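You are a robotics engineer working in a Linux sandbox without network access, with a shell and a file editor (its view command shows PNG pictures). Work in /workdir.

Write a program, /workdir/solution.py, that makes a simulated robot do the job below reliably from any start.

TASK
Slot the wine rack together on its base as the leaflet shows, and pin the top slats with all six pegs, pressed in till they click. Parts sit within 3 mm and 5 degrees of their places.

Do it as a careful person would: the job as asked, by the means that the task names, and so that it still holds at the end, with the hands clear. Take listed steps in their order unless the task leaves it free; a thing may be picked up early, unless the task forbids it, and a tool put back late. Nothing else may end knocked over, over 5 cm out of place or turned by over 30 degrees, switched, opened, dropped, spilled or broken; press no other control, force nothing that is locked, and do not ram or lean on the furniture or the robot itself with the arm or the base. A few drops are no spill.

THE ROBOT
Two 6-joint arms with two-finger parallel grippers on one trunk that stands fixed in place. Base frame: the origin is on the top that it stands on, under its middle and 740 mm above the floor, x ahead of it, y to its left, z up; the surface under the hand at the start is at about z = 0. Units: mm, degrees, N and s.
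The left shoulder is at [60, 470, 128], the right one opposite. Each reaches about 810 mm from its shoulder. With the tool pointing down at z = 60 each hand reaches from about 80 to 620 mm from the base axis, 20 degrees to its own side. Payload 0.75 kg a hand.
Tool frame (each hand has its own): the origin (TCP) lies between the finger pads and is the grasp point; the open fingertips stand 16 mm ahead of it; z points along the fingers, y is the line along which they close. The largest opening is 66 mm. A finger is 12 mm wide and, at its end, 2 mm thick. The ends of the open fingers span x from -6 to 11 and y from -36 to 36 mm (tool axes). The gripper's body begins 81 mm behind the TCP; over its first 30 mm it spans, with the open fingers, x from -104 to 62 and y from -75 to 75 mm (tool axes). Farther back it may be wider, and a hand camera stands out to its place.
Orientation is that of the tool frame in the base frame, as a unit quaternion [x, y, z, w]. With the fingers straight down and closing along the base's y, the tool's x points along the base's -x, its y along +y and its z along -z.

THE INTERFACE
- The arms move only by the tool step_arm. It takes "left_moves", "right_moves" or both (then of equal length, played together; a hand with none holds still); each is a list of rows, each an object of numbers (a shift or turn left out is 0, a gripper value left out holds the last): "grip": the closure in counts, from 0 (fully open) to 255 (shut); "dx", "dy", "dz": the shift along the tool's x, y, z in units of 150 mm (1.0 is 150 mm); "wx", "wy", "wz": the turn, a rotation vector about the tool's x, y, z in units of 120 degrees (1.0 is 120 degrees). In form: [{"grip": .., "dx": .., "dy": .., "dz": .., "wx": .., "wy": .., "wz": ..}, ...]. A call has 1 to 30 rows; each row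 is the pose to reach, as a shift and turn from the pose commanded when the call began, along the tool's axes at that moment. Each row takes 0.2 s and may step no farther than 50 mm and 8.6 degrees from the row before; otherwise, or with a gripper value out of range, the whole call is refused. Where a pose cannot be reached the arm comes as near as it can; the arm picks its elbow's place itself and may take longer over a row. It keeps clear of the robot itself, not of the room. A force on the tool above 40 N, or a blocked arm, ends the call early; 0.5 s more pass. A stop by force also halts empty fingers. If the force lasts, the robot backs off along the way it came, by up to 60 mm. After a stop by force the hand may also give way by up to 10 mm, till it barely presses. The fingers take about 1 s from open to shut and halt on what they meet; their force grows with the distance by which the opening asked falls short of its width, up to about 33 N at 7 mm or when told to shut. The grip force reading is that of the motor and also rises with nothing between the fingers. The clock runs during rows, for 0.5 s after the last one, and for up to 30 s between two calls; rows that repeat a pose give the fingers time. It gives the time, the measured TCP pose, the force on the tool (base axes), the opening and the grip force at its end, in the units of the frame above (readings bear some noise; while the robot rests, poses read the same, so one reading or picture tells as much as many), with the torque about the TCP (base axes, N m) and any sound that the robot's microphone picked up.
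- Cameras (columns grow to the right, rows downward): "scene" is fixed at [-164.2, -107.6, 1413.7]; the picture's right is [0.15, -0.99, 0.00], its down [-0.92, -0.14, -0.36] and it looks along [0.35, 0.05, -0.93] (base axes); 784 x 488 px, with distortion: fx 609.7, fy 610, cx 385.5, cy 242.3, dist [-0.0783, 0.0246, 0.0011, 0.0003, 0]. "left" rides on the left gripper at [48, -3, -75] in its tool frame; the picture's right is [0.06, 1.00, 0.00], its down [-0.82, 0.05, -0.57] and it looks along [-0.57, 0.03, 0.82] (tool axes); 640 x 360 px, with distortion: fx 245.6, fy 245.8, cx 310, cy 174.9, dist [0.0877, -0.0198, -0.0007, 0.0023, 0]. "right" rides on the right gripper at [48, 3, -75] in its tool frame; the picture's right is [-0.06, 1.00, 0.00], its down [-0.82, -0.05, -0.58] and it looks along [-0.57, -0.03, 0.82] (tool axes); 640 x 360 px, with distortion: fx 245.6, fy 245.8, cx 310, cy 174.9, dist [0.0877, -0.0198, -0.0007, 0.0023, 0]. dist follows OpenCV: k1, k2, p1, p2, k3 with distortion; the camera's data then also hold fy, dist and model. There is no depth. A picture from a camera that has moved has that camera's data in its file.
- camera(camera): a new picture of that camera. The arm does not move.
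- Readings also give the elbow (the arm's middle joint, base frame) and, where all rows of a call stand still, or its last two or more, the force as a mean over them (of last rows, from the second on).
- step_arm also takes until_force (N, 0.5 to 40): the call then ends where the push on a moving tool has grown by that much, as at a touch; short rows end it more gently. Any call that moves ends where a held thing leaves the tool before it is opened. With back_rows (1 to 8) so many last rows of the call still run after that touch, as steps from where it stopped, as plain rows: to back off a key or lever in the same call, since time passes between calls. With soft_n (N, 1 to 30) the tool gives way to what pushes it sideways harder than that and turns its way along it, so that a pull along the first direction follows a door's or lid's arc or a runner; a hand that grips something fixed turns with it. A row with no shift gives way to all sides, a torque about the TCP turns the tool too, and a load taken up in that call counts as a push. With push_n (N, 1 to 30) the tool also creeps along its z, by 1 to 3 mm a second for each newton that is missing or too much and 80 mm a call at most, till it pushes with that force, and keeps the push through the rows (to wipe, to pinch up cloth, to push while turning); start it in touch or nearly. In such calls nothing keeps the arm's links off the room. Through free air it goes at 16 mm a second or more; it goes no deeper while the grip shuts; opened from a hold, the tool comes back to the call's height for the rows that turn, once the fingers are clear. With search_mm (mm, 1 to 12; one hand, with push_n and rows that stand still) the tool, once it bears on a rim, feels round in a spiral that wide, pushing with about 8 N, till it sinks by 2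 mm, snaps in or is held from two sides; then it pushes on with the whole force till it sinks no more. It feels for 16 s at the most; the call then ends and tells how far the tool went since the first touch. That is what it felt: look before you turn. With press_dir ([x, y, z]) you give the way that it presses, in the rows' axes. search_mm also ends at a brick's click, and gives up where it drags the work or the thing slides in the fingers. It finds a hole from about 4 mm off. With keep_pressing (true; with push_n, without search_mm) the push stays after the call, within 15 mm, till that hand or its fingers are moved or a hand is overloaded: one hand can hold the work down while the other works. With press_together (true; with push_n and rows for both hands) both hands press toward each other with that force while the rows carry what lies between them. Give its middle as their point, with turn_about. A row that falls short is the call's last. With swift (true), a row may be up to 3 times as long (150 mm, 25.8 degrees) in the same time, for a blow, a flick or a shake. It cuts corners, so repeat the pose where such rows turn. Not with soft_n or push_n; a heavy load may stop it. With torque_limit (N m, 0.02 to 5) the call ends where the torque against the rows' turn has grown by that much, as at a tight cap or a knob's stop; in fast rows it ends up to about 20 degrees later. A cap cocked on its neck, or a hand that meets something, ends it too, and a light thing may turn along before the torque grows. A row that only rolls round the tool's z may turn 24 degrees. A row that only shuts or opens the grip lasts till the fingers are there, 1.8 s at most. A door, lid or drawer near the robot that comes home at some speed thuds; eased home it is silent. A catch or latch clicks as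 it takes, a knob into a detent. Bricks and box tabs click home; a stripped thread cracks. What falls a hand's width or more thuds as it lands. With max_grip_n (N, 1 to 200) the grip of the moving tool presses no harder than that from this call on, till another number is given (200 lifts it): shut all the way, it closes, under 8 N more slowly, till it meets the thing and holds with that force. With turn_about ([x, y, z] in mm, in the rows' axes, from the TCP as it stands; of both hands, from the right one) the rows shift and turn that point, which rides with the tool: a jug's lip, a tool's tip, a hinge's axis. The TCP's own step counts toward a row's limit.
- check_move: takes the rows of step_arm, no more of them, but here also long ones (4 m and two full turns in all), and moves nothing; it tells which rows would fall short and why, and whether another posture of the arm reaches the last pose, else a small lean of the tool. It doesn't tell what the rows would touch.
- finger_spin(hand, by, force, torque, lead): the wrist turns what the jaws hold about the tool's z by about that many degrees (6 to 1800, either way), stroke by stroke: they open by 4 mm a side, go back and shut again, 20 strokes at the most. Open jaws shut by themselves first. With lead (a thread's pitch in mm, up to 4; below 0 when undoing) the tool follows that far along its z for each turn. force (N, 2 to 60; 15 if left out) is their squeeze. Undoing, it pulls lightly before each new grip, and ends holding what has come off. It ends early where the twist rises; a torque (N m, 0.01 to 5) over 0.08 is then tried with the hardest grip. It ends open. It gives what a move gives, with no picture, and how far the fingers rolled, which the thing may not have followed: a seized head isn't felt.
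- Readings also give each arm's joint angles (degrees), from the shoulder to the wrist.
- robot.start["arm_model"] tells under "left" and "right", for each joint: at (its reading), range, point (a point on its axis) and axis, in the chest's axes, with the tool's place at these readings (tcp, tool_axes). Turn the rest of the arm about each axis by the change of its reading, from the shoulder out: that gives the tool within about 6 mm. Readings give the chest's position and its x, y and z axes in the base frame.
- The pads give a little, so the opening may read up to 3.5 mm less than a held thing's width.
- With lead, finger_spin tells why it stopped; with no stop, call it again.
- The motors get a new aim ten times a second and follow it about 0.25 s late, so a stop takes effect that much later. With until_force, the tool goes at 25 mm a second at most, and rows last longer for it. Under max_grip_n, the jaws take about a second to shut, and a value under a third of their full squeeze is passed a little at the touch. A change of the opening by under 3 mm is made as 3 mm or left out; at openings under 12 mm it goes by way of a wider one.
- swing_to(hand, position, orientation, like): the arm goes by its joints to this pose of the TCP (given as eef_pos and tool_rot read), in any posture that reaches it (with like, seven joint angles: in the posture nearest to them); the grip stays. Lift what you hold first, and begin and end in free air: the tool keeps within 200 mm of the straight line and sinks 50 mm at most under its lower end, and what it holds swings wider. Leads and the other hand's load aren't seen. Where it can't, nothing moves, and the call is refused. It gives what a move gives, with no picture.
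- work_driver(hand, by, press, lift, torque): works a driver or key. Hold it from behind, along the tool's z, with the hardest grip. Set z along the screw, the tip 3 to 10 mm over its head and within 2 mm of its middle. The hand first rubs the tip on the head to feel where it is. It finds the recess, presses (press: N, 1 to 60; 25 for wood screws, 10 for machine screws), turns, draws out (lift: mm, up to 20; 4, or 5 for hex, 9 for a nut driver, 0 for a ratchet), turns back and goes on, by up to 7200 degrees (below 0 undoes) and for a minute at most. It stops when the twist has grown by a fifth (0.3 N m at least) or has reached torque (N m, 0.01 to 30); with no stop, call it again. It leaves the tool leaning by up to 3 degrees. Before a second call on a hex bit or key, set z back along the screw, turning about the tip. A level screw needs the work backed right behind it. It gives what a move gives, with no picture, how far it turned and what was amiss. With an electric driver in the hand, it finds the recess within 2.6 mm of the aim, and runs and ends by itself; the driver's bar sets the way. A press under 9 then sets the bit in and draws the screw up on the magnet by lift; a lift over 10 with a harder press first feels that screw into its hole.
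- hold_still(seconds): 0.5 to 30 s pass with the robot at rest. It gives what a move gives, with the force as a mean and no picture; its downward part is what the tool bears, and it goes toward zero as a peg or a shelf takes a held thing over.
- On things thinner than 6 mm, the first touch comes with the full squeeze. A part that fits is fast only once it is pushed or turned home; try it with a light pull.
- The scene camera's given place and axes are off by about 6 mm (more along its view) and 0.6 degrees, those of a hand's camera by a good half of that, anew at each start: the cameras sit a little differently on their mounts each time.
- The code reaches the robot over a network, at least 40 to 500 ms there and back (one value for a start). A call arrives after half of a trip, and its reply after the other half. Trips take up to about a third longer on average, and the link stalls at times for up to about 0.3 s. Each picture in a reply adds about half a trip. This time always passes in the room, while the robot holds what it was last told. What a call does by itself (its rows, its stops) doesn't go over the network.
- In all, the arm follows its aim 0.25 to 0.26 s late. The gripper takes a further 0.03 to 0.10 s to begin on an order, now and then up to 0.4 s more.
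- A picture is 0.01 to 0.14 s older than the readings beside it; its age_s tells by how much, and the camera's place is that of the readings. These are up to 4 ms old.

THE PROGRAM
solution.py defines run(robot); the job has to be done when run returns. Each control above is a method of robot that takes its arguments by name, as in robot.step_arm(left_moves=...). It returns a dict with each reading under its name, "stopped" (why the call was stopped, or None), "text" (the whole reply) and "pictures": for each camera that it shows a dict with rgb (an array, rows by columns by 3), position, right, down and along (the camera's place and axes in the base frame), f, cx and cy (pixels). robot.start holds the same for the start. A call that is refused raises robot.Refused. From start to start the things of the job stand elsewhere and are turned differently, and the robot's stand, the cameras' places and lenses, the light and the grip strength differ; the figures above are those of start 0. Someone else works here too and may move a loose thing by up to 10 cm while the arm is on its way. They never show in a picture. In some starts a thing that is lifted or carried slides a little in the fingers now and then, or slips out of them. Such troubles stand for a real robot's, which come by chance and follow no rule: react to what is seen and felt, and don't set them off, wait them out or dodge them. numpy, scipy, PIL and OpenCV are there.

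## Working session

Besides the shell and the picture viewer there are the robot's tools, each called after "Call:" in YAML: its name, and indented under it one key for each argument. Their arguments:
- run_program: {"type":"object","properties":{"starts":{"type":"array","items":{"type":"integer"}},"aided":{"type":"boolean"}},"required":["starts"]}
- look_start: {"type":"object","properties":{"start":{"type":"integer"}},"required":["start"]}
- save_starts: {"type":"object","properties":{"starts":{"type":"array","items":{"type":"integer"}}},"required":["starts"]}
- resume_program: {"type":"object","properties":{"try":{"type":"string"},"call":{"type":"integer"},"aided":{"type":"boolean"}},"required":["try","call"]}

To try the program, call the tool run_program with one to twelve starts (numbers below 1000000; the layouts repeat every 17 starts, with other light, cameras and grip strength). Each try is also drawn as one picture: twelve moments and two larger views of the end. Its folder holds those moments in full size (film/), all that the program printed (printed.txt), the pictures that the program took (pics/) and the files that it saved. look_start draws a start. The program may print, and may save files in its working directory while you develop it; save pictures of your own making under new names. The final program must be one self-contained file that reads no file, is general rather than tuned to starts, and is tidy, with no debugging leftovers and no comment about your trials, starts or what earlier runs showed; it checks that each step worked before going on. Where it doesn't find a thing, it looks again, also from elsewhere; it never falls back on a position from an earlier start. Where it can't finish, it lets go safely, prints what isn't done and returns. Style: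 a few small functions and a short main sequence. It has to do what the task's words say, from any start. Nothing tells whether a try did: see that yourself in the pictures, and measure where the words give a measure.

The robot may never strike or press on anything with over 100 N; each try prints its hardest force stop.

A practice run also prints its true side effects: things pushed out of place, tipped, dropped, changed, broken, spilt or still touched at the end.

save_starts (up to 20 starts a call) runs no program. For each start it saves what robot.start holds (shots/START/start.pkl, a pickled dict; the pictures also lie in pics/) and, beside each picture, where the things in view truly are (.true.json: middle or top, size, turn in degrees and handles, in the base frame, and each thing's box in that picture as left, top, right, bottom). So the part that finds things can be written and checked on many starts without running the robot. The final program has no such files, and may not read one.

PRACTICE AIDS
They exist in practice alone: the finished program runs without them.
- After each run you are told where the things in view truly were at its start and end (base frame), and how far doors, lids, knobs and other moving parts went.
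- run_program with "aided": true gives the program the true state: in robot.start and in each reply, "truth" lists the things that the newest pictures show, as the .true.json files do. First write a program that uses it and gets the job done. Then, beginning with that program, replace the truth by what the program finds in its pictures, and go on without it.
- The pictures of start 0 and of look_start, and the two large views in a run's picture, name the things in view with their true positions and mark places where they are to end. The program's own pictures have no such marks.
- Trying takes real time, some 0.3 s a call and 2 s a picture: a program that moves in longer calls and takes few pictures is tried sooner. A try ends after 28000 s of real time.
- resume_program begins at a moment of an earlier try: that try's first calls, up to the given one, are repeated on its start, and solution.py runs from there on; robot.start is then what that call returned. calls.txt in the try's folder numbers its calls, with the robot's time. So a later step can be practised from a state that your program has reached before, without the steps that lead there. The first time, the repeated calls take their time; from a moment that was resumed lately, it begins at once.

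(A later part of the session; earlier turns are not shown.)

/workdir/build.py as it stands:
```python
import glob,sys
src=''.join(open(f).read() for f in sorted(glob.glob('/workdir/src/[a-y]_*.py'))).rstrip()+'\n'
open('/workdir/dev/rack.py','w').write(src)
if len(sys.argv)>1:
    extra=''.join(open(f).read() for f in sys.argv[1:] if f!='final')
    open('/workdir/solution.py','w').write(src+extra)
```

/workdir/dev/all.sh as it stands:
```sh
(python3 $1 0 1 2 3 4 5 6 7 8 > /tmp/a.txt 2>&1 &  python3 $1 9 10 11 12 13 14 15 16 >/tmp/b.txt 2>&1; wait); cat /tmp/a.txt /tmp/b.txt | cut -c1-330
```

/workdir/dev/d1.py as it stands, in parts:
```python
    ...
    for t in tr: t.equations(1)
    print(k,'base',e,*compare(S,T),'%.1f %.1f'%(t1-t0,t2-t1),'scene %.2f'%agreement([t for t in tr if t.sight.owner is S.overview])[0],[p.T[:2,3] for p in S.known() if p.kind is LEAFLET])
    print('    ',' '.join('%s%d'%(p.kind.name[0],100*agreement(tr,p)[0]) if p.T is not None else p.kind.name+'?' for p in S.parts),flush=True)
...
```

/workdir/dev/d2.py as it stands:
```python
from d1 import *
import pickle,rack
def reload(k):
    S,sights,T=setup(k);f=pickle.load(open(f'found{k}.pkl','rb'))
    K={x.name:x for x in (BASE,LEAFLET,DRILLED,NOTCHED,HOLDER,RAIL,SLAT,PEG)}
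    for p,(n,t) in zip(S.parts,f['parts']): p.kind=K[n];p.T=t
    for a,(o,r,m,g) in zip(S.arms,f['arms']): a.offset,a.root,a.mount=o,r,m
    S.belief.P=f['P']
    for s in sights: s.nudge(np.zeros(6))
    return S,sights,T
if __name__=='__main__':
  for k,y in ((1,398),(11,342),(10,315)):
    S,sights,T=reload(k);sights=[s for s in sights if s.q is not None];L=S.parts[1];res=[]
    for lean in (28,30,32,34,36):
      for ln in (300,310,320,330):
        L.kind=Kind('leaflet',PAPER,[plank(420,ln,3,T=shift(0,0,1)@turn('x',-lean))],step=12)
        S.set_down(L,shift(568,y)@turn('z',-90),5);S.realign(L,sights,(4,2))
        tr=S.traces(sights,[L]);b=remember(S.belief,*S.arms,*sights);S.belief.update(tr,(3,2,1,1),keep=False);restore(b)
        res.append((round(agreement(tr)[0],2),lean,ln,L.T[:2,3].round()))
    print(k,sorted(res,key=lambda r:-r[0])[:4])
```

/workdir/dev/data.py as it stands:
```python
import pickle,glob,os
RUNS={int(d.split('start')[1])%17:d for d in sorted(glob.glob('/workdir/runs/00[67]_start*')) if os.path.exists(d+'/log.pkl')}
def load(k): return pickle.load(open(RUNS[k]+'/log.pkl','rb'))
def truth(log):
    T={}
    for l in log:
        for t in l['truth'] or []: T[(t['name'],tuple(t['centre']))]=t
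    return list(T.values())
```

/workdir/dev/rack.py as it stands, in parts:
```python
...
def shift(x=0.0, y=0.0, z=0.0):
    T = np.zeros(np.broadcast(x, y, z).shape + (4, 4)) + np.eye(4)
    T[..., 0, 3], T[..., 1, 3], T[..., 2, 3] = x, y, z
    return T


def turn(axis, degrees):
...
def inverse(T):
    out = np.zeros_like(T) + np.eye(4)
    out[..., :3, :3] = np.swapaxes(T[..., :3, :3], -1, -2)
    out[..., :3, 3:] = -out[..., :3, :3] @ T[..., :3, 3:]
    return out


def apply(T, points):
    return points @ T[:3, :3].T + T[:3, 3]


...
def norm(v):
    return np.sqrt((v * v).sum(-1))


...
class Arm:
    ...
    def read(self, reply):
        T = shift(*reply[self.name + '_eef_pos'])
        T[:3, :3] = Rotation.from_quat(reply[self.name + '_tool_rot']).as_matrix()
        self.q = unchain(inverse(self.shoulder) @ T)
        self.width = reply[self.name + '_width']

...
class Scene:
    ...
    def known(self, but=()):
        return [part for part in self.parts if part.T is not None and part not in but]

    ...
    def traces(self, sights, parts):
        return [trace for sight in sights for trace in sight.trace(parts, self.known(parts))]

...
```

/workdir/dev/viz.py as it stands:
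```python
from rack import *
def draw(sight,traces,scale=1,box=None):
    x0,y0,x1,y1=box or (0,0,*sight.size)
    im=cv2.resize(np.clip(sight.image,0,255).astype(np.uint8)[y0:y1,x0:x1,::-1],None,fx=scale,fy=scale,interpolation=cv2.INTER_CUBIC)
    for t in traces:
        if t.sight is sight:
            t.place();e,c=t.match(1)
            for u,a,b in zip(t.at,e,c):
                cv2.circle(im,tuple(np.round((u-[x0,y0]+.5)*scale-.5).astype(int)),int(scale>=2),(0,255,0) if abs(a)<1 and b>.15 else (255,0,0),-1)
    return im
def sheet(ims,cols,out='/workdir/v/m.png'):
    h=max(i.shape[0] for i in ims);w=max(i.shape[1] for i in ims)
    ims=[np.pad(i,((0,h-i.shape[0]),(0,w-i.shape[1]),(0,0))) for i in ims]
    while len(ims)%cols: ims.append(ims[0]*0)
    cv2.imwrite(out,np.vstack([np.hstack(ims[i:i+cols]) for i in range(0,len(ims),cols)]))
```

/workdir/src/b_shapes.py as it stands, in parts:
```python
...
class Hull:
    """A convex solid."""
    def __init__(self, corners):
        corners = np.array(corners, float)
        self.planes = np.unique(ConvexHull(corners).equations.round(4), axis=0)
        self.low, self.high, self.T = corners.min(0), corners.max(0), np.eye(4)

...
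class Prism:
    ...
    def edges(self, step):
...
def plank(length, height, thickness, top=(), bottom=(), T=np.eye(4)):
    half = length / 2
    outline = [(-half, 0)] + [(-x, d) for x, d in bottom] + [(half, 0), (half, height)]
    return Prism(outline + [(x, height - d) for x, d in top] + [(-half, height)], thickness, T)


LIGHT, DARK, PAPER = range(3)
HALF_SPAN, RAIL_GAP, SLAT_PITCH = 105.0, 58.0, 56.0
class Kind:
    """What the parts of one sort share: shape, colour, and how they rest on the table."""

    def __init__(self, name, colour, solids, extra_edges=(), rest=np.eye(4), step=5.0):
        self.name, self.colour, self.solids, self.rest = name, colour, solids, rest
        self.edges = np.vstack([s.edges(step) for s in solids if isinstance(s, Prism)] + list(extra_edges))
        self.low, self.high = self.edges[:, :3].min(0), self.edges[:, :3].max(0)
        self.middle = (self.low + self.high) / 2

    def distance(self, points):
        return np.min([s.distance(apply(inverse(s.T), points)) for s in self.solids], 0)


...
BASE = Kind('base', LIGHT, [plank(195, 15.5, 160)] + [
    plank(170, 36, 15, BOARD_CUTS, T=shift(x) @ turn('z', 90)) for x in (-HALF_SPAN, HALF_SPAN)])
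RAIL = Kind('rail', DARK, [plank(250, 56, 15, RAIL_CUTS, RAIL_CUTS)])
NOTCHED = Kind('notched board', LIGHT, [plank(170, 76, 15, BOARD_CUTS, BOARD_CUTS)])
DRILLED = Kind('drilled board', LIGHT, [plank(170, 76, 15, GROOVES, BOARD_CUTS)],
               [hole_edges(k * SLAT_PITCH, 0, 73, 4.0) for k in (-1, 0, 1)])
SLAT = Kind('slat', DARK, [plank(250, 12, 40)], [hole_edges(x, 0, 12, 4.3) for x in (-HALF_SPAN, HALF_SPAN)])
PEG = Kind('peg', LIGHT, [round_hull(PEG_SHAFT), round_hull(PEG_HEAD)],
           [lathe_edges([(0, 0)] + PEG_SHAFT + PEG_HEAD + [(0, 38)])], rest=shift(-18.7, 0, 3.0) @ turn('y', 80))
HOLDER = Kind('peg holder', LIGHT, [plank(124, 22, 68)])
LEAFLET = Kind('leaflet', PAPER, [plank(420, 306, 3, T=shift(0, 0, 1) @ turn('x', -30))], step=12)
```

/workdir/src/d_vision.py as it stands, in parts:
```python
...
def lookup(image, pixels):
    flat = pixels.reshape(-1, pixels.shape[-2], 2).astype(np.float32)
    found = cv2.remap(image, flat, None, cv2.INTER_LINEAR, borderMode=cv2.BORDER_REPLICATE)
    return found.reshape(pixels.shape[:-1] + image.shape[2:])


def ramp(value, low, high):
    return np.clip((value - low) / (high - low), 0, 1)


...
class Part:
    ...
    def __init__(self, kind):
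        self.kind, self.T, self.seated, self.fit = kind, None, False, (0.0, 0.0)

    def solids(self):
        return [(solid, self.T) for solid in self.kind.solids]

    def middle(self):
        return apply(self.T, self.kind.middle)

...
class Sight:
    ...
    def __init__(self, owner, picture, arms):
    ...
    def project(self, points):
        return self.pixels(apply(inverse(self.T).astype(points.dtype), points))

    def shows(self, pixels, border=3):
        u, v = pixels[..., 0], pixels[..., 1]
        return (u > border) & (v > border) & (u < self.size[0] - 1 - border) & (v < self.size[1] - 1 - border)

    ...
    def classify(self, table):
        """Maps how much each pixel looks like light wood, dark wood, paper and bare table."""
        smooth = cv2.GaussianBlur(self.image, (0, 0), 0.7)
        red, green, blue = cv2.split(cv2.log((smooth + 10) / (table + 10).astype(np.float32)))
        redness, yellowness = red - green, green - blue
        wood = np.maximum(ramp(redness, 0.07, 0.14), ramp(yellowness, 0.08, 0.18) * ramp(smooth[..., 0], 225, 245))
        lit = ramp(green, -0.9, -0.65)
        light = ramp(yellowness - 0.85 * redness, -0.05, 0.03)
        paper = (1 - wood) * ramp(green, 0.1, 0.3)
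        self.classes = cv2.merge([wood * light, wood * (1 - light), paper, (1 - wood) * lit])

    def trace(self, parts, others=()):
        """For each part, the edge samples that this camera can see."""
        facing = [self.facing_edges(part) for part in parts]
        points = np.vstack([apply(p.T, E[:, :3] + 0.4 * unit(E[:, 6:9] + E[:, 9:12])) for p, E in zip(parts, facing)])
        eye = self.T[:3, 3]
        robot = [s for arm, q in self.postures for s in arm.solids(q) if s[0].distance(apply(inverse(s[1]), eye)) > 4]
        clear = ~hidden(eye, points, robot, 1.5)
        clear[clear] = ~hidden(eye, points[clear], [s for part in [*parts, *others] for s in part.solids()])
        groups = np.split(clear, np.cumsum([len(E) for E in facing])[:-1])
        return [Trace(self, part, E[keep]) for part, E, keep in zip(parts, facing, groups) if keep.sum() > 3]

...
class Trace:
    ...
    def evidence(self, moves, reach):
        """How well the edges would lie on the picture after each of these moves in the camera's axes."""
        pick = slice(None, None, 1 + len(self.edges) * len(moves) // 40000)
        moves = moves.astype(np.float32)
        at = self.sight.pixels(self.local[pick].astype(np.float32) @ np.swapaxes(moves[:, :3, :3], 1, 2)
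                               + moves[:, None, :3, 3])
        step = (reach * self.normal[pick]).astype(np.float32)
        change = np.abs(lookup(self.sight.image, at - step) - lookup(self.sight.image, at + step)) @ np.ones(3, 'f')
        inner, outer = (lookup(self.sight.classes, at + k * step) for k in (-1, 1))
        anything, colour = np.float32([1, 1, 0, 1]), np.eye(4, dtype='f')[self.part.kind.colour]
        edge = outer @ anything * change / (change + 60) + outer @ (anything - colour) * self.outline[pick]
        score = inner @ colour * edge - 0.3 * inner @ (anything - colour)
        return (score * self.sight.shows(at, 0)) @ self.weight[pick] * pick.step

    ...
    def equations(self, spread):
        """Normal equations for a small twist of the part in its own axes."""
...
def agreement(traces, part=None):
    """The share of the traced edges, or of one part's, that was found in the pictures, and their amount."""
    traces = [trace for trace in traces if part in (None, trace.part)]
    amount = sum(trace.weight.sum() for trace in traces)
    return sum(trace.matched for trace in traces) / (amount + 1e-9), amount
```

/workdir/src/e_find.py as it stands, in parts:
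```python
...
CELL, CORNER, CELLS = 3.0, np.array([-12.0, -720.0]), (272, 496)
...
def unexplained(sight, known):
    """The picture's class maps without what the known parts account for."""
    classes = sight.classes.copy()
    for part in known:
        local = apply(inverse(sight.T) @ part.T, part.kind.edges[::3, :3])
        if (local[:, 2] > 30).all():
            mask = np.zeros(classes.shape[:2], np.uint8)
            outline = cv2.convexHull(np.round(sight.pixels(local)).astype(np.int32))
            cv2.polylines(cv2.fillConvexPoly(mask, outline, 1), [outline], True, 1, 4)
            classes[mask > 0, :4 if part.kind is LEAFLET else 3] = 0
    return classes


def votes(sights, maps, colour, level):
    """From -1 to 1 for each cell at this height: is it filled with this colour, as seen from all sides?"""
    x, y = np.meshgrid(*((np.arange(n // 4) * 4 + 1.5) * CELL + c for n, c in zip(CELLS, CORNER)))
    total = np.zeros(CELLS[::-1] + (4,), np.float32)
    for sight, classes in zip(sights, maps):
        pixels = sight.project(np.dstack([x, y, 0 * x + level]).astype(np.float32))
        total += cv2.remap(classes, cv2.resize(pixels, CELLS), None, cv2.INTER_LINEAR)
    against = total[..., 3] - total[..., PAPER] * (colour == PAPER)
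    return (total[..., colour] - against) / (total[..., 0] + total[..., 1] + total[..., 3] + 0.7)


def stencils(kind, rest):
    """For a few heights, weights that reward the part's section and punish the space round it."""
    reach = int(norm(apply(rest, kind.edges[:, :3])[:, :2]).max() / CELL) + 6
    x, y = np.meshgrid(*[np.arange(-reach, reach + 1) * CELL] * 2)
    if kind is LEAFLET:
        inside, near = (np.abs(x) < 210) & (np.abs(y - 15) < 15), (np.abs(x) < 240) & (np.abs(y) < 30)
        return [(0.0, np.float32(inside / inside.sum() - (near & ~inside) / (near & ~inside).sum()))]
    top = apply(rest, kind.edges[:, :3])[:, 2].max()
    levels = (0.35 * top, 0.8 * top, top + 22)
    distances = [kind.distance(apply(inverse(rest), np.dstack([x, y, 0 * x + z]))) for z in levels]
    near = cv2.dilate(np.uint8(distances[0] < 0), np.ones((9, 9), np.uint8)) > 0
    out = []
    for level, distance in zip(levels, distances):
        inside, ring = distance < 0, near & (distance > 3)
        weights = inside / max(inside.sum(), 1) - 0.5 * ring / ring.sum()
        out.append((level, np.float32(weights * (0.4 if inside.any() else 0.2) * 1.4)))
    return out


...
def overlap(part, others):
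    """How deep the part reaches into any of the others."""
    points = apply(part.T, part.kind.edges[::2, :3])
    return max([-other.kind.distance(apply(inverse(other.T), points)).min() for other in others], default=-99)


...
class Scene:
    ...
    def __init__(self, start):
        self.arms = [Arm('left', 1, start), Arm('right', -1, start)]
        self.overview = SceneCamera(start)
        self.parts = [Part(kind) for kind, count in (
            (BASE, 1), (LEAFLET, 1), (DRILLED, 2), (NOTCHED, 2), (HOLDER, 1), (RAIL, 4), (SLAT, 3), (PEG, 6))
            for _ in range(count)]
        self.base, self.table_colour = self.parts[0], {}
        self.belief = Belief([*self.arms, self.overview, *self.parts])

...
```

```bash
cd /workdir; python3 - <<'E'
import re
s=open('src/d_vision.py').read()
old=s[s.index("        wood = np.maximum(ramp(redness"):s.index("    def trace(self, parts")]
new='''        glare, gloom = ramp(smooth[..., 0], 225, 245), 1 - ramp(green, -0.7, -0.3)
        light = ramp(yellowness - 0.5 * np.maximum(redness, 0) + 0.05 * glare - 0.06 * gloom, 0.07, 0.15)
        dark = (1 - light) * ramp(redness, 0.05, 0.11) * ramp(redness - yellowness, 0.02, 0.08)
        grey = 1 - light - dark
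        self.classes = cv2.merge([light, dark, grey * ramp(green, 0.08, 0.22), grey * ramp(green, -0.9, -0.65)])

'''
s=s.replace(old,new);open('src/d_vision.py','w').write(s)
E
python3 build.py; cd dev; time bash all.sh d1.py
```

```text
l 0.90 r 0.81 rej leaf 0.14 0 base [-1.7  0.   0. ] [-0.7  0.2] [] 4.0 15.0 scene 0.85 [array([563.7, 295. ])]
     b85 l70 n83 d84 d82 n85 p78 r87 r83 r86 r87 s78 s93 s95 p71 p67 p79 p72 p77 p77
l 0.83 r 0.69 r 0.74 r 0.74 r 0.74 r 0.74 rej leaf 0.43 rej rail 0.15 rej slat 0.26 rej peg 0.0 rej peg 0.06 1 base [2.9 0.5 0. ] [ 0.8 -0.9] [] 5.1 17.6 scene 0.80 [array([565. , 561.3])]
     b79 l47 d77 d79 n87 n82 p79 r84 r83 r88 r88 s90 s94 s91 p58 p73 p65 p60 p63 p68
l 0.85 r 0.53 r 0.63 r 0.62 r 0.63 r 0.63 rej leaf 0.08 rej peg 0.27 rej leaf 0.08 rej leaf 0.06 rej leaf 0.05 2 base [-1.  -0.4  0. ] [-0.4 -0.1] [] 4.5 15.8 scene 0.81 []
     b77 leaflet? n86 n83 d76 d77 p70 r87 r82 r84 r86 s87 s84 s89 p63 p79 p71 p68 p56 p59
l 0.80 r 0.85 3 base [ 7.5  0.4 -0.1] [ 7.7 -0.2] [] 3.1 11.2 scene 0.86 [array([567.4, 268.3])]
     b83 l67 n87 n84 d80 d80 p80 r83 r84 r88 r86 s95 s92 s90 p72 p77 p71 p66 p77 p65
l 0.85 r 0.78 rej leaf 0.03 rej dril 0.27 rej rail 0.15 rej peg 0.15 rej dril 0.17 rej dril 0.22 rej dril 0.24 4 base [ 0.8 -2.7 -0. ] [ 1.9 -3.3] [('notched board', array([ 107., -198.])), ('drilled board', array([ 357., -229.])), ('slat', array([207.,  44.]))] 3.2 21.0 scene 0.81 [array([564.2, 250.6])]
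     b81 l78 n86 drilled board? n68 d79 p80 r87 r86 r84 r83 s83 s86 s57 p70 p73 p67 p74 p58 p65
l 0.75 r 0.77 rej leaf 0.15 rej leaf 0.06 rej leaf 0.05 rej leaf 0.06 5 base [ 2.3 -0.2 -0.1] [ 2.4 -0.9] [] 3.2 15.9 scene 0.87 []
     b76 leaflet? n83 d83 n86 d82 p79 r86 r88 r86 r85 s94 s93 s90 p66 p67 p71 p70 p70 p58
l 0.92 r 0.86 rej peg 0.44 rej peg 0.41 rej peg 0.4 rej peg 0.38 rej peg 0.38 rej peg 0.37 6 base [0.3 3.  0. ] [1.5 3. ] [] 3.5 17.0 scene 0.84 [array([550. , 295.7])]
     b88 l79 n81 d81 d81 n84 p81 r82 r85 r83 r85 s86 s87 s76 p69 p76 p68 p71 peg? p73
l 0.82 r 0.74 r 0.74 r 0.74 r 0.74 r 0.74 rej leaf 0.1 rej leaf 0.13 rej leaf 0.14 rej leaf 0.14 7 base [1.1 1.2 0.1] [0.8 1. ] [] 4.6 16.9 scene 0.86 []
     b80 leaflet? n87 n88 d80 d83 p80 r81 r86 r83 r84 s86 s79 s86 p65 p62 p74 p67 p73 p69
l 0.87 r 0.84 8 base [-2.   2.9  0.1] [-0.6  3. ] [] 3.1 11.1 scene 0.79 [array([561.6, 399.5])]
     b87 l46 d74 n82 n85 d73 p89 r83 r85 r79 r89 s91 s84 s88 p83 p62 p67 p68 p72 p79
l 0.85 r 0.70 r 0.58 r 0.70 r 0.70 r 0.70 rej leaf 0.08 rej peg 0.42 rej peg 0.3 rej peg 0.35 rej peg 0.37 rej peg 0.4 9 base [-2.1 -0.6 -0.1] [-3.6 -0.8] [('peg', array([565., -99.]))] 5.4 20.5 scene 0.87 [array([565.3, 340.2])]
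     b83 l83 n83 n85 d79 d80 p83 r84 r83 r87 r89 s90 s85 s84 p76 peg? p50 p71 p56 p70
l 0.85 r 0.79 10 base [ 0.6  0.5 -0.1] [-0.1  0.6] [] 3.9 11.8 scene 0.83 [array([572.2, 300.4])]
     b82 l78 d78 n83 n87 d79 p90 r86 r86 r87 r86 s85 s79 s90 p76 p57 p64 p70 p71 p59
l 0.85 r 0.73 r 0.73 r 0.73 r 0.73 r 0.73 rej peg 0.39 rej peg 0.28 rej peg 0.44 11 base [1.  4.  0.1] [1.  3.9] [] 4.4 16.2 scene 0.85 [array([572.1, 356.1])]
     b81 l77 n81 d79 n82 d76 p77 r87 r84 r83 r85 s98 s94 s78 p63 p76 p66 p66 p69 p49
l 0.80 r 0.78 rej leaf 0.09 rej leaf 0.18 rej leaf 0.2 rej leaf 0.17 12 base [ 1.9 -1.6 -0.1] [ 0.4 -2.5] [] 3.2 16.5 scene 0.85 []
     b79 leaflet? n86 d80 n87 d81 p74 r87 r85 r85 r86 s86 s85 s87 p77 p71 p76 p58 p62 p68
l 0.85 r 0.62 r 0.70 r 0.69 r 0.70 r 0.70 rej leaf 0.04 rej leaf 0.05 rej leaf 0.05 rej leaf 0.04 13 base [ 1.5 -1.6  0.2] [ 0.9 -1.6] [] 4.6 15.8 scene 0.83 []
     b79 leaflet? n83 d79 n85 d79 p78 r83 r75 r86 r84 s88 s83 s73 p65 p66 p68 p72 p58 p64
l 0.81 r 0.85 14 base [3.  0.7 0. ] [4.9 1.1] [] 3.2 10.9 scene 0.87 [array([521. , 510.4])]
     b82 l84 n86 n88 d75 d79 p79 r86 r87 r87 r82 s83 s94 s92 p62 p73 p58 p67 p65 p61
l 0.79 r 0.86 rej rail 0.24 rej slat 0.14 rej peg 0.13 15 base [ 2.5 -3.1  0. ] [ 2.8 -3.7] [] 3.3 15.9 scene 0.83 [array([569.8, 246.9])]
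     b82 l76 d80 n83 d79 n86 p84 r88 r84 r82 r82 s92 s85 s97 p59 p65 p69 p64 p58 p70
l 0.78 r 0.75 r 0.60 r 0.75 r 0.75 r 0.75 rej leaf 0.1 rej leaf 0.16 rej leaf 0.13 rej leaf 0.15 16 base [ 2.8 -0.6  0.1] [ 2.1 -1.8] [] 4.3 16.3 scene 0.80 []
     b76 leaflet? n84 d83 d82 n86 p87 r89 r82 r87 r84 s93 s84 s65 p73 p65 p70 p65 p47 p68
real	2m59.754s
user	5m34.698s
sys	0m3.257s
```

```bash
cd /workdir/dev; cat > d5.py <<'E'
from d2 import *
ims=[]
for k in (2,5,7,12,13,16):
    S,sights,T=reload(k)
    sc=[s for s in sights if s.owner is S.overview][-1]
    l=[s for s in sights if s.owner is S.arms[0]][3]
    for s in (sc,l):
        im=np.clip(s.image,0,255).astype(np.uint8)[...,::-1];c=s.classes
        cl=np.clip(c[...,0:1]*[0,200,255]+c[...,1:2]*[30,30,150]+c[...,2:3]*[255,0,0]+(c[...,3:4]-c[...,2:3])*[90,90,90],0,255).astype(np.uint8)
        ims+=[cv2.resize(x,(400,240),interpolation=cv2.INTER_AREA) for x in (im,cl)]
sheet(ims,4)
E
python3 d5.py
```

```text
(no output)
```

View /workdir/v/m.png

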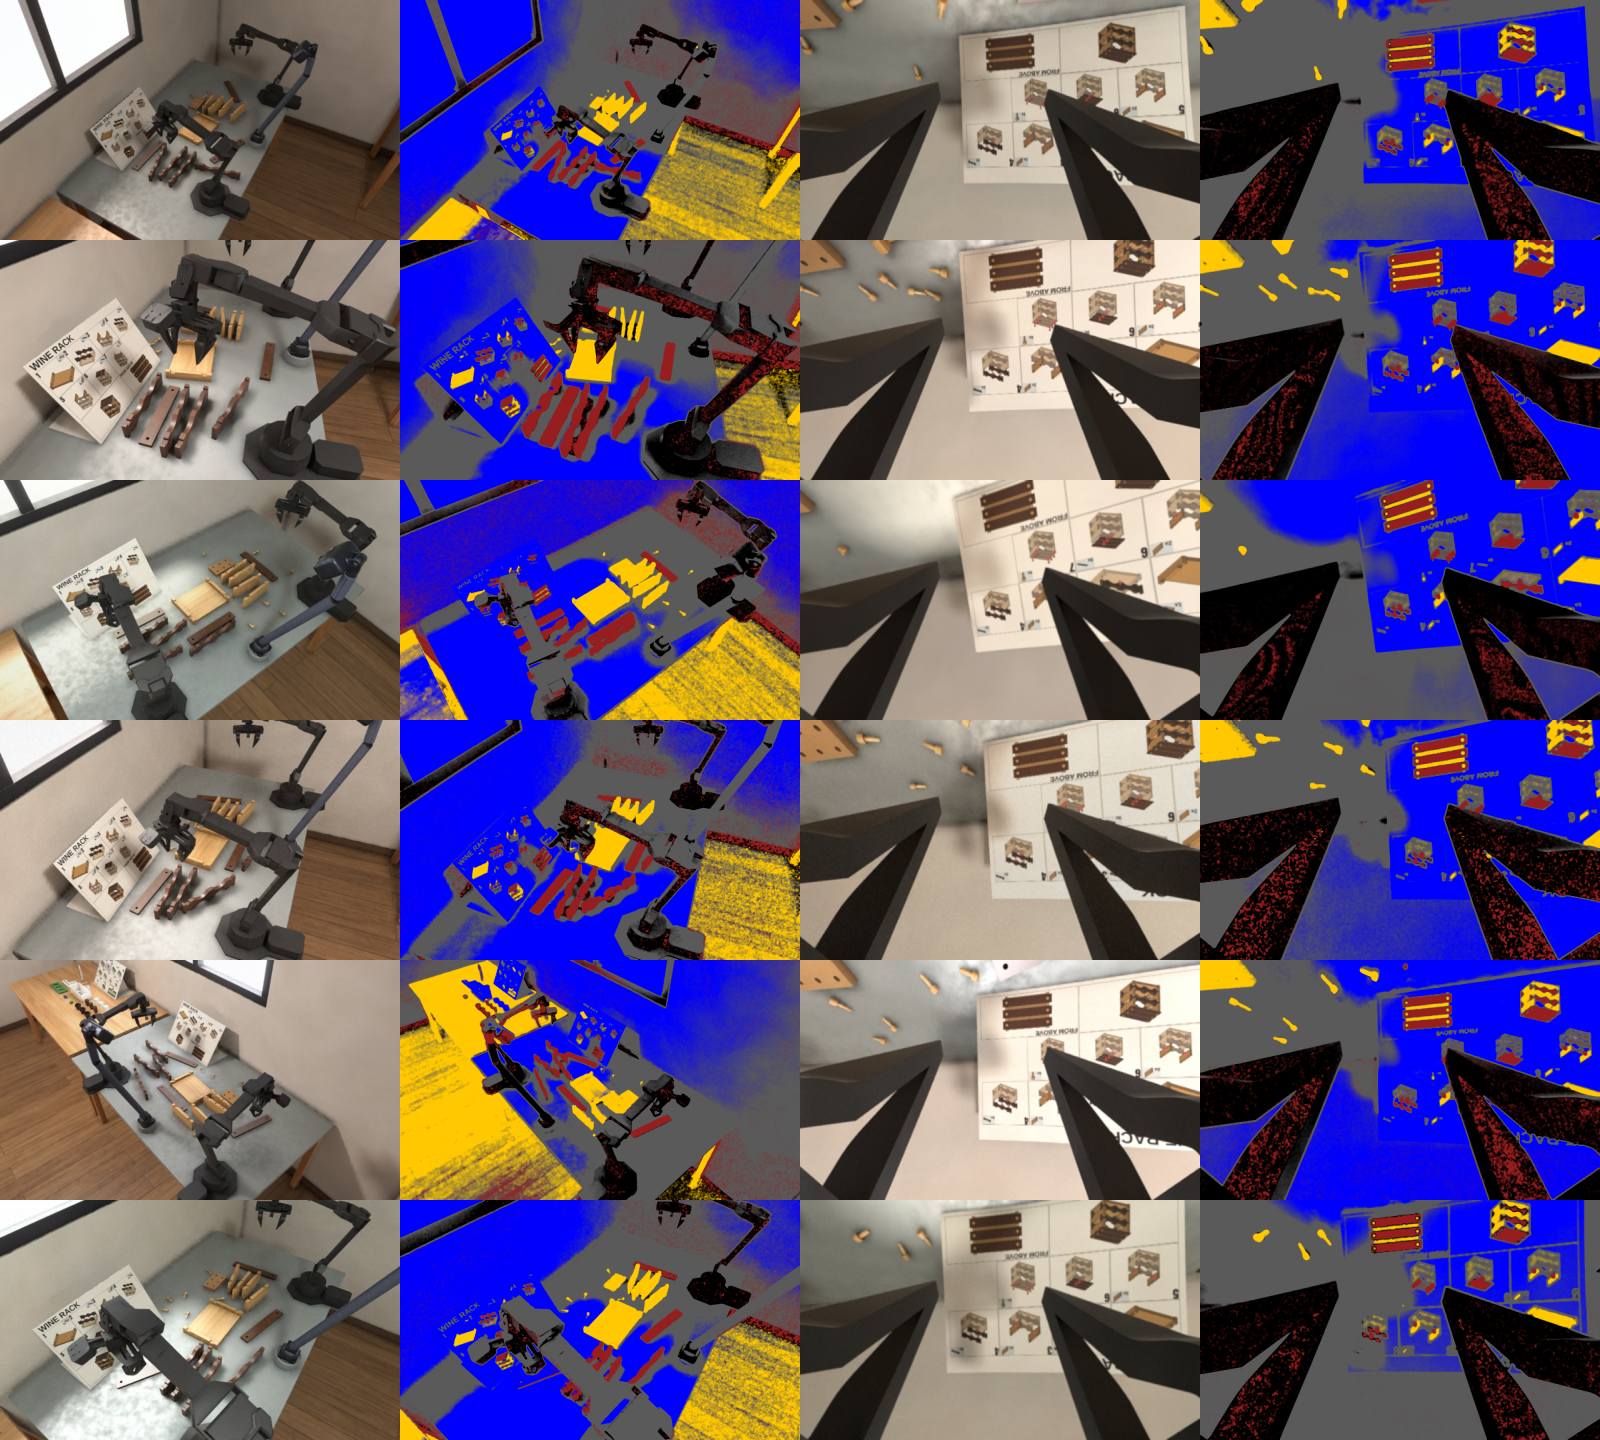

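```bash
cd /workdir/dev; cat > d5.py <<'E'
from d2 import *
ims=[]
for k in (6,9,14,4):
    S,sights,T=reload(k);L=S.parts[1]
    s=[s for s in sights if s.owner is S.arms[0]]
    u,v=np.meshgrid(np.arange(-60,230,.5),np.arange(150,-10,-.5))
    P=apply(L.T@L.kind.solids[0].T,np.dstack([u,0*u-1.5,v]))
    for x in (s[3],s[4]):
        im=np.clip(lookup(x.image,x.project(P)),0,255).astype(np.uint8)[...,::-1].copy()
        for a in range(-60,230,20): cv2.line(im,((a+60)*2,0),((a+60)*2,6),(0,0,255));cv2.putText(im,str(a),((a+60)*2-8,16),0,.3,(0,0,255))
        for a in range(0,150,20): cv2.line(im,(0,(150-a)*2),(6,(150-a)*2),(0,0,255));cv2.putText(im,str(a),(8,(150-a)*2+3),0,.3,(0,0,255))
        ims.append(im)
    print(k,L.T[:2,3],np.degrees(np.arctan2(L.T[1,0],L.T[0,0])))
sheet(ims,2)
E
python3 d5.py
```

```text
6 [550.  295.7] -89.63692975397757
9 [565.3 340.2] -89.16684426664955
14 [521.  510.4] -95.49602932671188
4 [564.2 250.6] -91.54731893628286
```

View /workdir/v/m.png

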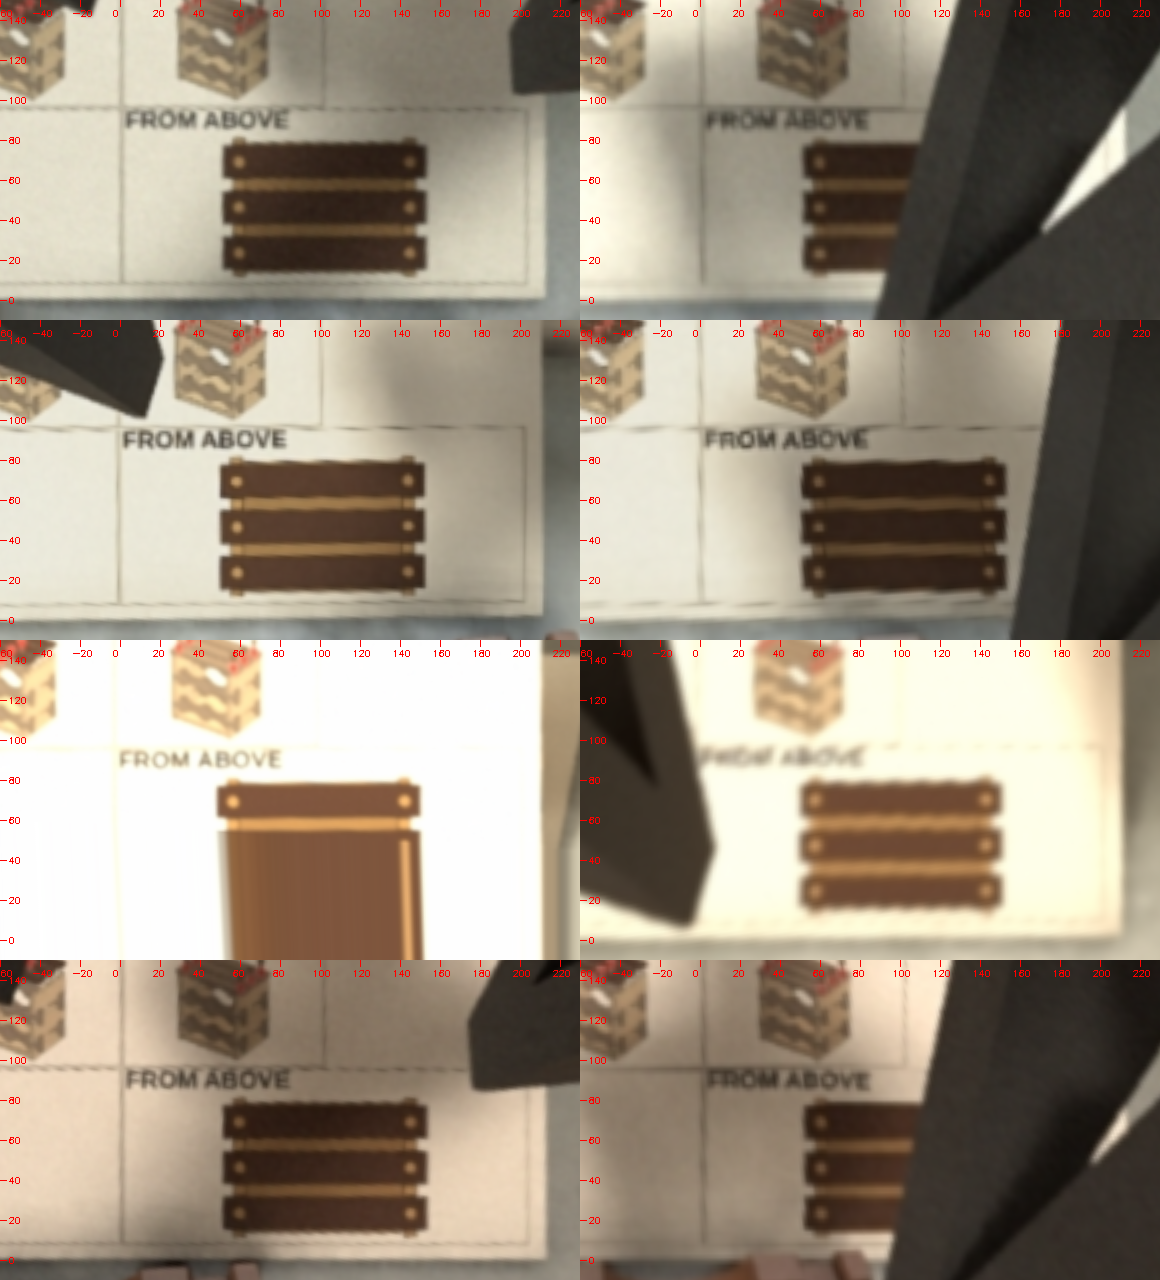

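```bash
cd /workdir; python3 - <<'E'
def sub(f,a,b):
    s=open(f).read();assert a in s,(f,a);open(f,'w').write(s.replace(a,b))
f='src/b_shapes.py'
sub(f,"LIGHT, DARK, PAPER = range(3)","LIGHT, DARK, BARE = range(3)")
sub(f,"self.low, self.high, self.T = corners.min(0), corners.max(0), np.eye(4)","self.corners, self.low, self.high, self.T = corners, corners.min(0), corners.max(0), np.eye(4)")
sub(f,'''    def __init__(self, name, colour, solids, extra_edges=(), rest=np.eye(4), step=5.0):
        self.name, self.colour, self.solids, self.rest = name, colour, solids, rest
        self.edges = np.vstack([s.edges(step) for s in solids if isinstance(s, Prism)] + list(extra_edges))
        self.low, self.high = self.edges[:, :3].min(0), self.edges[:, :3].max(0)
        self.middle = (self.low + self.high) / 2

    def distance(self, points):
        return np.min([s.distance(apply(inverse(s.T), points)) for s in self.solids], 0)
''','''    def __init__(self, name, colour, wood, extra_edges=(), rest=np.eye(4), backing=()):
        self.name, self.colour, self.wood, self.solids, self.rest = name, colour, wood, [*wood, *backing], rest
        self.edges = np.vstack([s.edges(5.0) for s in wood if isinstance(s, Prism)] + list(extra_edges))
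        self.points = np.vstack([self.edges[::2, :3]] + [solid.corners for solid in backing])
        self.low, self.high = self.edges[:, :3].min(0), self.edges[:, :3].max(0)
        self.middle = (self.low + self.high) / 2


def distance_to(solids, points):
    return np.min([solid.distance(apply(inverse(solid.T), points)) for solid in solids], 0)
''')
sub(f,"LEAFLET = Kind('leaflet', PAPER, [plank(420, 306, 3, T=shift(0, 0, 1) @ turn('x', -30))], step=12)",
"""# The leaflet is known by its dark drawing of the rack from above.
LEAFLET = Kind('leaflet', DARK, [plank(101, 64, 6, T=turn('x', -30) @ shift(0, 2.5, 16))],
               backing=[Hull([(x, y, z) for x in (-312, 109) for y, z in ((0, 0), (153, 266), (195, 0))])])""")
f='src/d_vision.py'
sub(f,"light wood, dark wood, paper and bare table.","light wood, dark wood and bare table.")
sub(f,'''        grey = 1 - light - dark
        self.classes = cv2.merge([light, dark, grey * ramp(green, 0.08, 0.22), grey * ramp(green, -0.9, -0.65)])
''','''        self.classes = cv2.merge([light, dark, (1 - light - dark) * ramp(green, -0.9, -0.65)])
''')
sub(f,"anything, colour = np.float32([1, 1, 0, 1]), np.eye(4, dtype='f')[self.part.kind.colour]","anything, colour = np.ones(3, 'f'), np.eye(3, dtype='f')[self.part.kind.colour]")
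sub(f,"step)) @ np.ones(3, 'f')\n        inner, outer = (lookup(self.sight.classes, at + k * step) for k in (-1, 1))\n        anything, colour = np.ones(3, 'f'), np.eye(3, dtype='f')[self.part.kind.colour]\n",
 "step)) @ anything\n        inner, outer = (lookup(self.sight.classes, at + k * step) for k in (-1, 1))\n")
sub(f,"        step = (reach * self.normal[pick]).astype(np.float32)\n","        step = (reach * self.normal[pick]).astype(np.float32)\n        anything, colour = np.ones(3, 'f'), np.eye(3, dtype='f')[self.part.kind.colour]\n")
f='src/e_find.py'
sub(f,"part.kind.edges[::3, :3])","part.kind.points)")
sub(f,"classes[mask > 0, :4 if part.kind is LEAFLET else 3] = 0","classes[mask > 0, :BARE] = 0")
sub(f,"(4,), np.float32)","(3,), np.float32)")
sub(f,'''    against = total[..., 3] - total[..., PAPER] * (colour == PAPER)
    return (total[..., colour] - against) / (total[..., 0] + total[..., 1] + total[..., 3] + 0.7)''','''    return (total[..., colour] - total[..., BARE]) / (total.sum(2) + 0.7)''')
sub(f,'''    if kind is LEAFLET:
        inside, near = (np.abs(x) < 210) & (np.abs(y - 15) < 15), (np.abs(x) < 240) & (np.abs(y) < 30)
        return [(0.0, np.float32(inside / inside.sum() - (near & ~inside) / (near & ~inside).sum()))]
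''','')
sub(f,"kind.distance(apply(inverse(rest), np.dstack([x, y, 0 * x + z])))","distance_to(kind.wood, apply(inverse(rest), np.dstack([x, y, 0 * x + z])))")
sub(f,'''    near = cv2.dilate(np.uint8(distances[0] < 0), np.ones((9, 9), np.uint8)) > 0
''','''    near = cv2.dilate(np.uint8(np.minimum(*distances[:2]) < 0), np.ones((9, 9), np.uint8)) > 0
''')
sub(f,'''    if kind is LEAFLET:
        best[:, int(720 / CELL):] = 0
''','')
sub(f,'''    points = apply(part.T, part.kind.edges[::2, :3])
    return max([-other.kind.distance(apply(inverse(other.T), points)).min() for other in others], default=-99)''',
'''    return max([-distance_to(b.kind.solids, apply(inverse(b.T) @ a.T, a.kind.points)).min()
                for other in others for a, b in ((part, other), (other, part))], default=-99)''')
sub(f,"(BASE, 1), (LEAFLET, 1), (DRILLED, 2), (NOTCHED, 2), (HOLDER, 1), (RAIL, 4), (SLAT, 3), (PEG, 6))","(BASE, 1), (HOLDER, 1), (DRILLED, 2), (NOTCHED, 2), (RAIL, 4), (SLAT, 3), (LEAFLET, 1), (PEG, 6))")
E
python3 build.py; cd dev; sed -i 's/\[p.T\[:2,3\] for p in S.known() if p.kind is LEAFLET\]/[apply(p.T,np.array([-101.5,0,0]))[:2] for p in S.known() if p.kind is LEAFLET]/' d1.py; time bash all.sh d1.py
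```

```text
l 0.90 r 0.81 0 base [-1.7  0.   0. ] [-0.4  0.1] [] 3.4 11.1 scene 0.83 [array([565.1, 294.8])]
     b85 p79 d83 n82 d82 n84 r87 r83 r86 r87 s79 s95 s93 l84 p69 p66 p80 p73 p77 p76
l 0.83 r 0.69 r 0.74 r 0.74 r 0.74 r 0.74 rej rail 0.16 rej slat 0.26 rej peg 0.27 1 base [2.9 0.5 0. ] [ 0.7 -1.3] [] 4.4 15.8 scene 0.88 [array([563.4, 400.9])]
     b79 p79 d77 d79 n88 n82 r83 r83 r88 r88 s90 s94 s93 l75 p59 p74 p61 p70 p63 p65
l 0.85 r 0.53 r 0.63 r 0.62 r 0.63 r 0.63 rej peg 0.26 2 base [-1.  -0.4  0. ] [-0.3 -0. ] [] 4.7 13.9 scene 0.81 [array([565.1, 350.1])]
     b77 p71 n86 n83 d76 d77 r88 r82 r86 r83 s88 s84 s89 l78 p63 p80 p71 p68 p58 p60
l 0.80 r 0.85 3 base [ 7.5  0.4 -0.1] [ 8.  -0.3] [] 3.1 10.7 scene 0.85 [array([568. , 266.7])]
     b83 p80 n87 d80 n83 d80 r83 r84 r88 r86 s95 s91 s90 l81 p72 p77 p71 p64 p77 p66
l 0.85 r 0.78 rej peg 0.15 4 base [ 0.8 -2.7 -0. ] [ 0.3 -3.6] [] 3.1 13.3 scene 0.81 [array([563.1, 249.5])]
     b81 p80 d79 n87 d80 n86 r88 r86 r83 r83 s81 s82 s86 l81 p70 p74 p69 p74 p59 p65
l 0.75 r 0.77 5 base [ 2.3 -0.2 -0.1] [ 2.5 -1. ] [] 3.2 11.5 scene 0.87 [array([549.4, 352.7])]
     b76 p79 n83 d82 n86 d83 r86 r85 r88 r86 s95 s93 s91 l79 p68 p66 p71 p70 p70 p61
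l 0.92 r 0.86 rej peg 0.44 rej peg 0.36 rej peg 0.39 rej peg 0.37 rej peg 0.37 6 base [0.3 3.  0. ] [1.7 2.8] [] 3.4 19.0 scene 0.81 [array([549.4, 294.8])]
     b88 p80 n81 d81 d81 n84 r82 r86 r84 r85 s86 s86 s76 l75 p69 p76 p66 p71 peg? p71
l 0.82 r 0.74 r 0.74 r 0.74 r 0.74 r 0.74 7 base [1.1 1.2 0.1] [0.8 1.2] [] 5.6 13.5 scene 0.86 [array([520.7, 346.2])]
     b80 p81 d79 n87 d83 n88 r80 r86 r83 r85 s86 s79 s86 l87 p63 p66 p73 p67 p70 p64
l 0.87 r 0.84 8 base [-2.   2.9  0.1] [-0.2  3. ] [] 3.5 12.6 scene 0.83 [array([559.4, 358.3])]
     b86 p89 d74 n82 n85 d73 r83 r85 r88 r80 s91 s87 s89 l78 p83 p62 p68 p68 p70 p78
l 0.85 r 0.70 r 0.58 r 0.70 r 0.70 r 0.70 rej peg 0.42 rej peg 0.29 rej peg 0.37 rej peg 0.37 rej peg 0.37 9 base [-2.1 -0.6 -0.1] [-3.9 -1.1] [('peg', array([565., -99.]))] 4.6 17.2 scene 0.84 [array([564. , 340.1])]
     b83 p83 n83 n85 d80 d79 r84 r84 r87 r88 s90 s85 s85 l74 p78 peg? p48 p70 p48 p71
l 0.85 r 0.79 10 base [ 0.6  0.5 -0.1] [0.2 0.6] [] 3.1 11.1 scene 0.83 [array([571.7, 299.6])]
     b82 p91 d79 n84 n87 d79 r86 r86 r86 r86 s86 s79 s90 l84 p75 p57 p65 p72 p73 p59
l 0.85 r 0.73 r 0.73 r 0.73 r 0.73 r 0.73 rej peg 0.43 rej peg 0.3 11 base [1.  4.  0.1] [1.1 4. ] [] 4.7 15.6 scene 0.86 [array([569.7, 357.3])]
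     b81 p77 n81 d80 n82 d76 r86 r85 r83 r84 s95 s98 s78 l88 p64 p75 p65 p66 p69 p51
l 0.80 r 0.78 12 base [ 1.9 -1.6 -0.1] [ 0.3 -2.5] [] 3.1 11.4 scene 0.86 [array([540.8, 393.3])]
     b79 p74 d80 n86 n87 d81 r87 r85 r85 r85 s86 s85 s87 l83 p77 p70 p76 p61 p68 p70
l 0.85 r 0.62 r 0.70 r 0.69 r 0.70 r 0.70 13 base [ 1.5 -1.6  0.2] [ 1.3 -2.1] [] 4.6 11.3 scene 0.53 [array([570.1, 366.7])]
     b76 p76 n83 n77 d78 d78 r72 r76 r78 r77 s86 s73 s71 l75 p63 p65 p58 p65 p59 p59
l 0.81 r 0.85 14 base [3.  0.7 0. ] [4.8 1.4] [] 3.2 11.5 scene 0.85 [array([519.4, 512.6])]
     b82 p79 d79 n85 n88 d74 r86 r86 r87 r83 s83 s95 s92 l78 p61 p74 p68 p64 p62 p58
l 0.79 r 0.86 rej rail 0.26 rej slat 0.14 rej peg 0.12 15 base [ 2.5 -3.1  0. ] [ 2.6 -3.5] [] 3.4 16.9 scene 0.81 [array([566.5, 246.7])]
     b82 p84 d80 n83 d79 n87 r88 r84 r82 r82 s92 s85 s97 l85 p60 p64 p71 p64 p58 p70
l 0.78 r 0.75 r 0.60 r 0.75 r 0.75 r 0.75 16 base [ 2.8 -0.6  0.1] [ 2.  -1.8] [] 5.6 13.6 scene 0.80 [array([536.1, 317.2])]
     b75 p87 n84 d83 d81 n86 r89 r82 r84 r87 s93 s84 s65 l81 p72 p70 p65 p66 p56 p68
real	2m40.156s
user	5m1.337s
sys	0m1.851s
```

```bash
cd /workdir/dev; cat > d5.py <<'E'
from d2 import *
ims=[]
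for k in (6,9,11):
    S,sights,T=reload(k)
    tr=S.traces(sights,S.known())
    for t in tr: t.equations(1)
    pegs=[np.array(t['centre']) for t in T if t['name']=='oak peg']
    print(k,[p[:2].tolist() for p in pegs],[(p.middle()[:2].round().tolist(),round(agreement(tr,p)[0],2)) for p in S.known() if p.kind is PEG])
    def sc(c):
        m=[p for p in S.known() if p.kind is PEG and norm(p.middle()[:2]-c[:2])<12]
        return agreement(tr,m[0])[0] if m else 0
    for c in sorted(pegs,key=sc)[:2 if k==9 else 1]:
        v=[s for s in sights if s.shows(s.project(c[None]),25)[0] and apply(inverse(s.T),c)[2]>0]
        v.sort(key=lambda s:norm(s.T[:3,3]-c)/s.focal[0]);row=[]
        for s in v[:8]:
            u=s.project(c[None])[0].astype(int);row.append(draw(s,[],4,(u[0]-24,u[1]-24,u[0]+24,u[1]+24)))
        ims+=row+[row[0]*0]*(8-len(row))
sheet(ims,8)
S,sights,T=reload(13);s=[s for s in sights if s.q is None][-1]
E
python3 d5.py
```

```text
6 [[297.0, -127.0], [656.0, -195.0], [62.0, -160.0], [434.0, -465.0]] [([438.0, -463.0], np.float64(0.67)), ([659.0, -191.0], np.float64(0.71)), ([63.0, -159.0], np.float64(0.62)), ([299.0, -125.0], np.float64(0.69)), ([309.0, -487.0], np.float64(0.64))]
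9 [[327.0, -398.0], [565.0, -99.0], [717.0, -79.0], [541.0, -144.0]] [([713.0, -78.0], np.float64(0.61)), ([538.0, -145.0], np.float64(0.42)), ([489.0, -316.0], np.float64(0.61)), ([561.0, -24.0], np.float64(0.37)), ([327.0, -402.0], np.float64(0.58))]
11 [[552.0, -21.0], [607.0, -165.0], [466.0, 98.0], [546.0, -256.0], [142.0, -197.0], [140.0, -125.0]] [([467.0, 101.0], np.float64(0.52)), ([140.0, -120.0], np.float64(0.64)), ([141.0, -194.0], np.float64(0.54)), ([546.0, -252.0], np.float64(0.6)), ([609.0, -162.0], np.float64(0.56)), ([554.0, -19.0], np.float64(0.37))]
```

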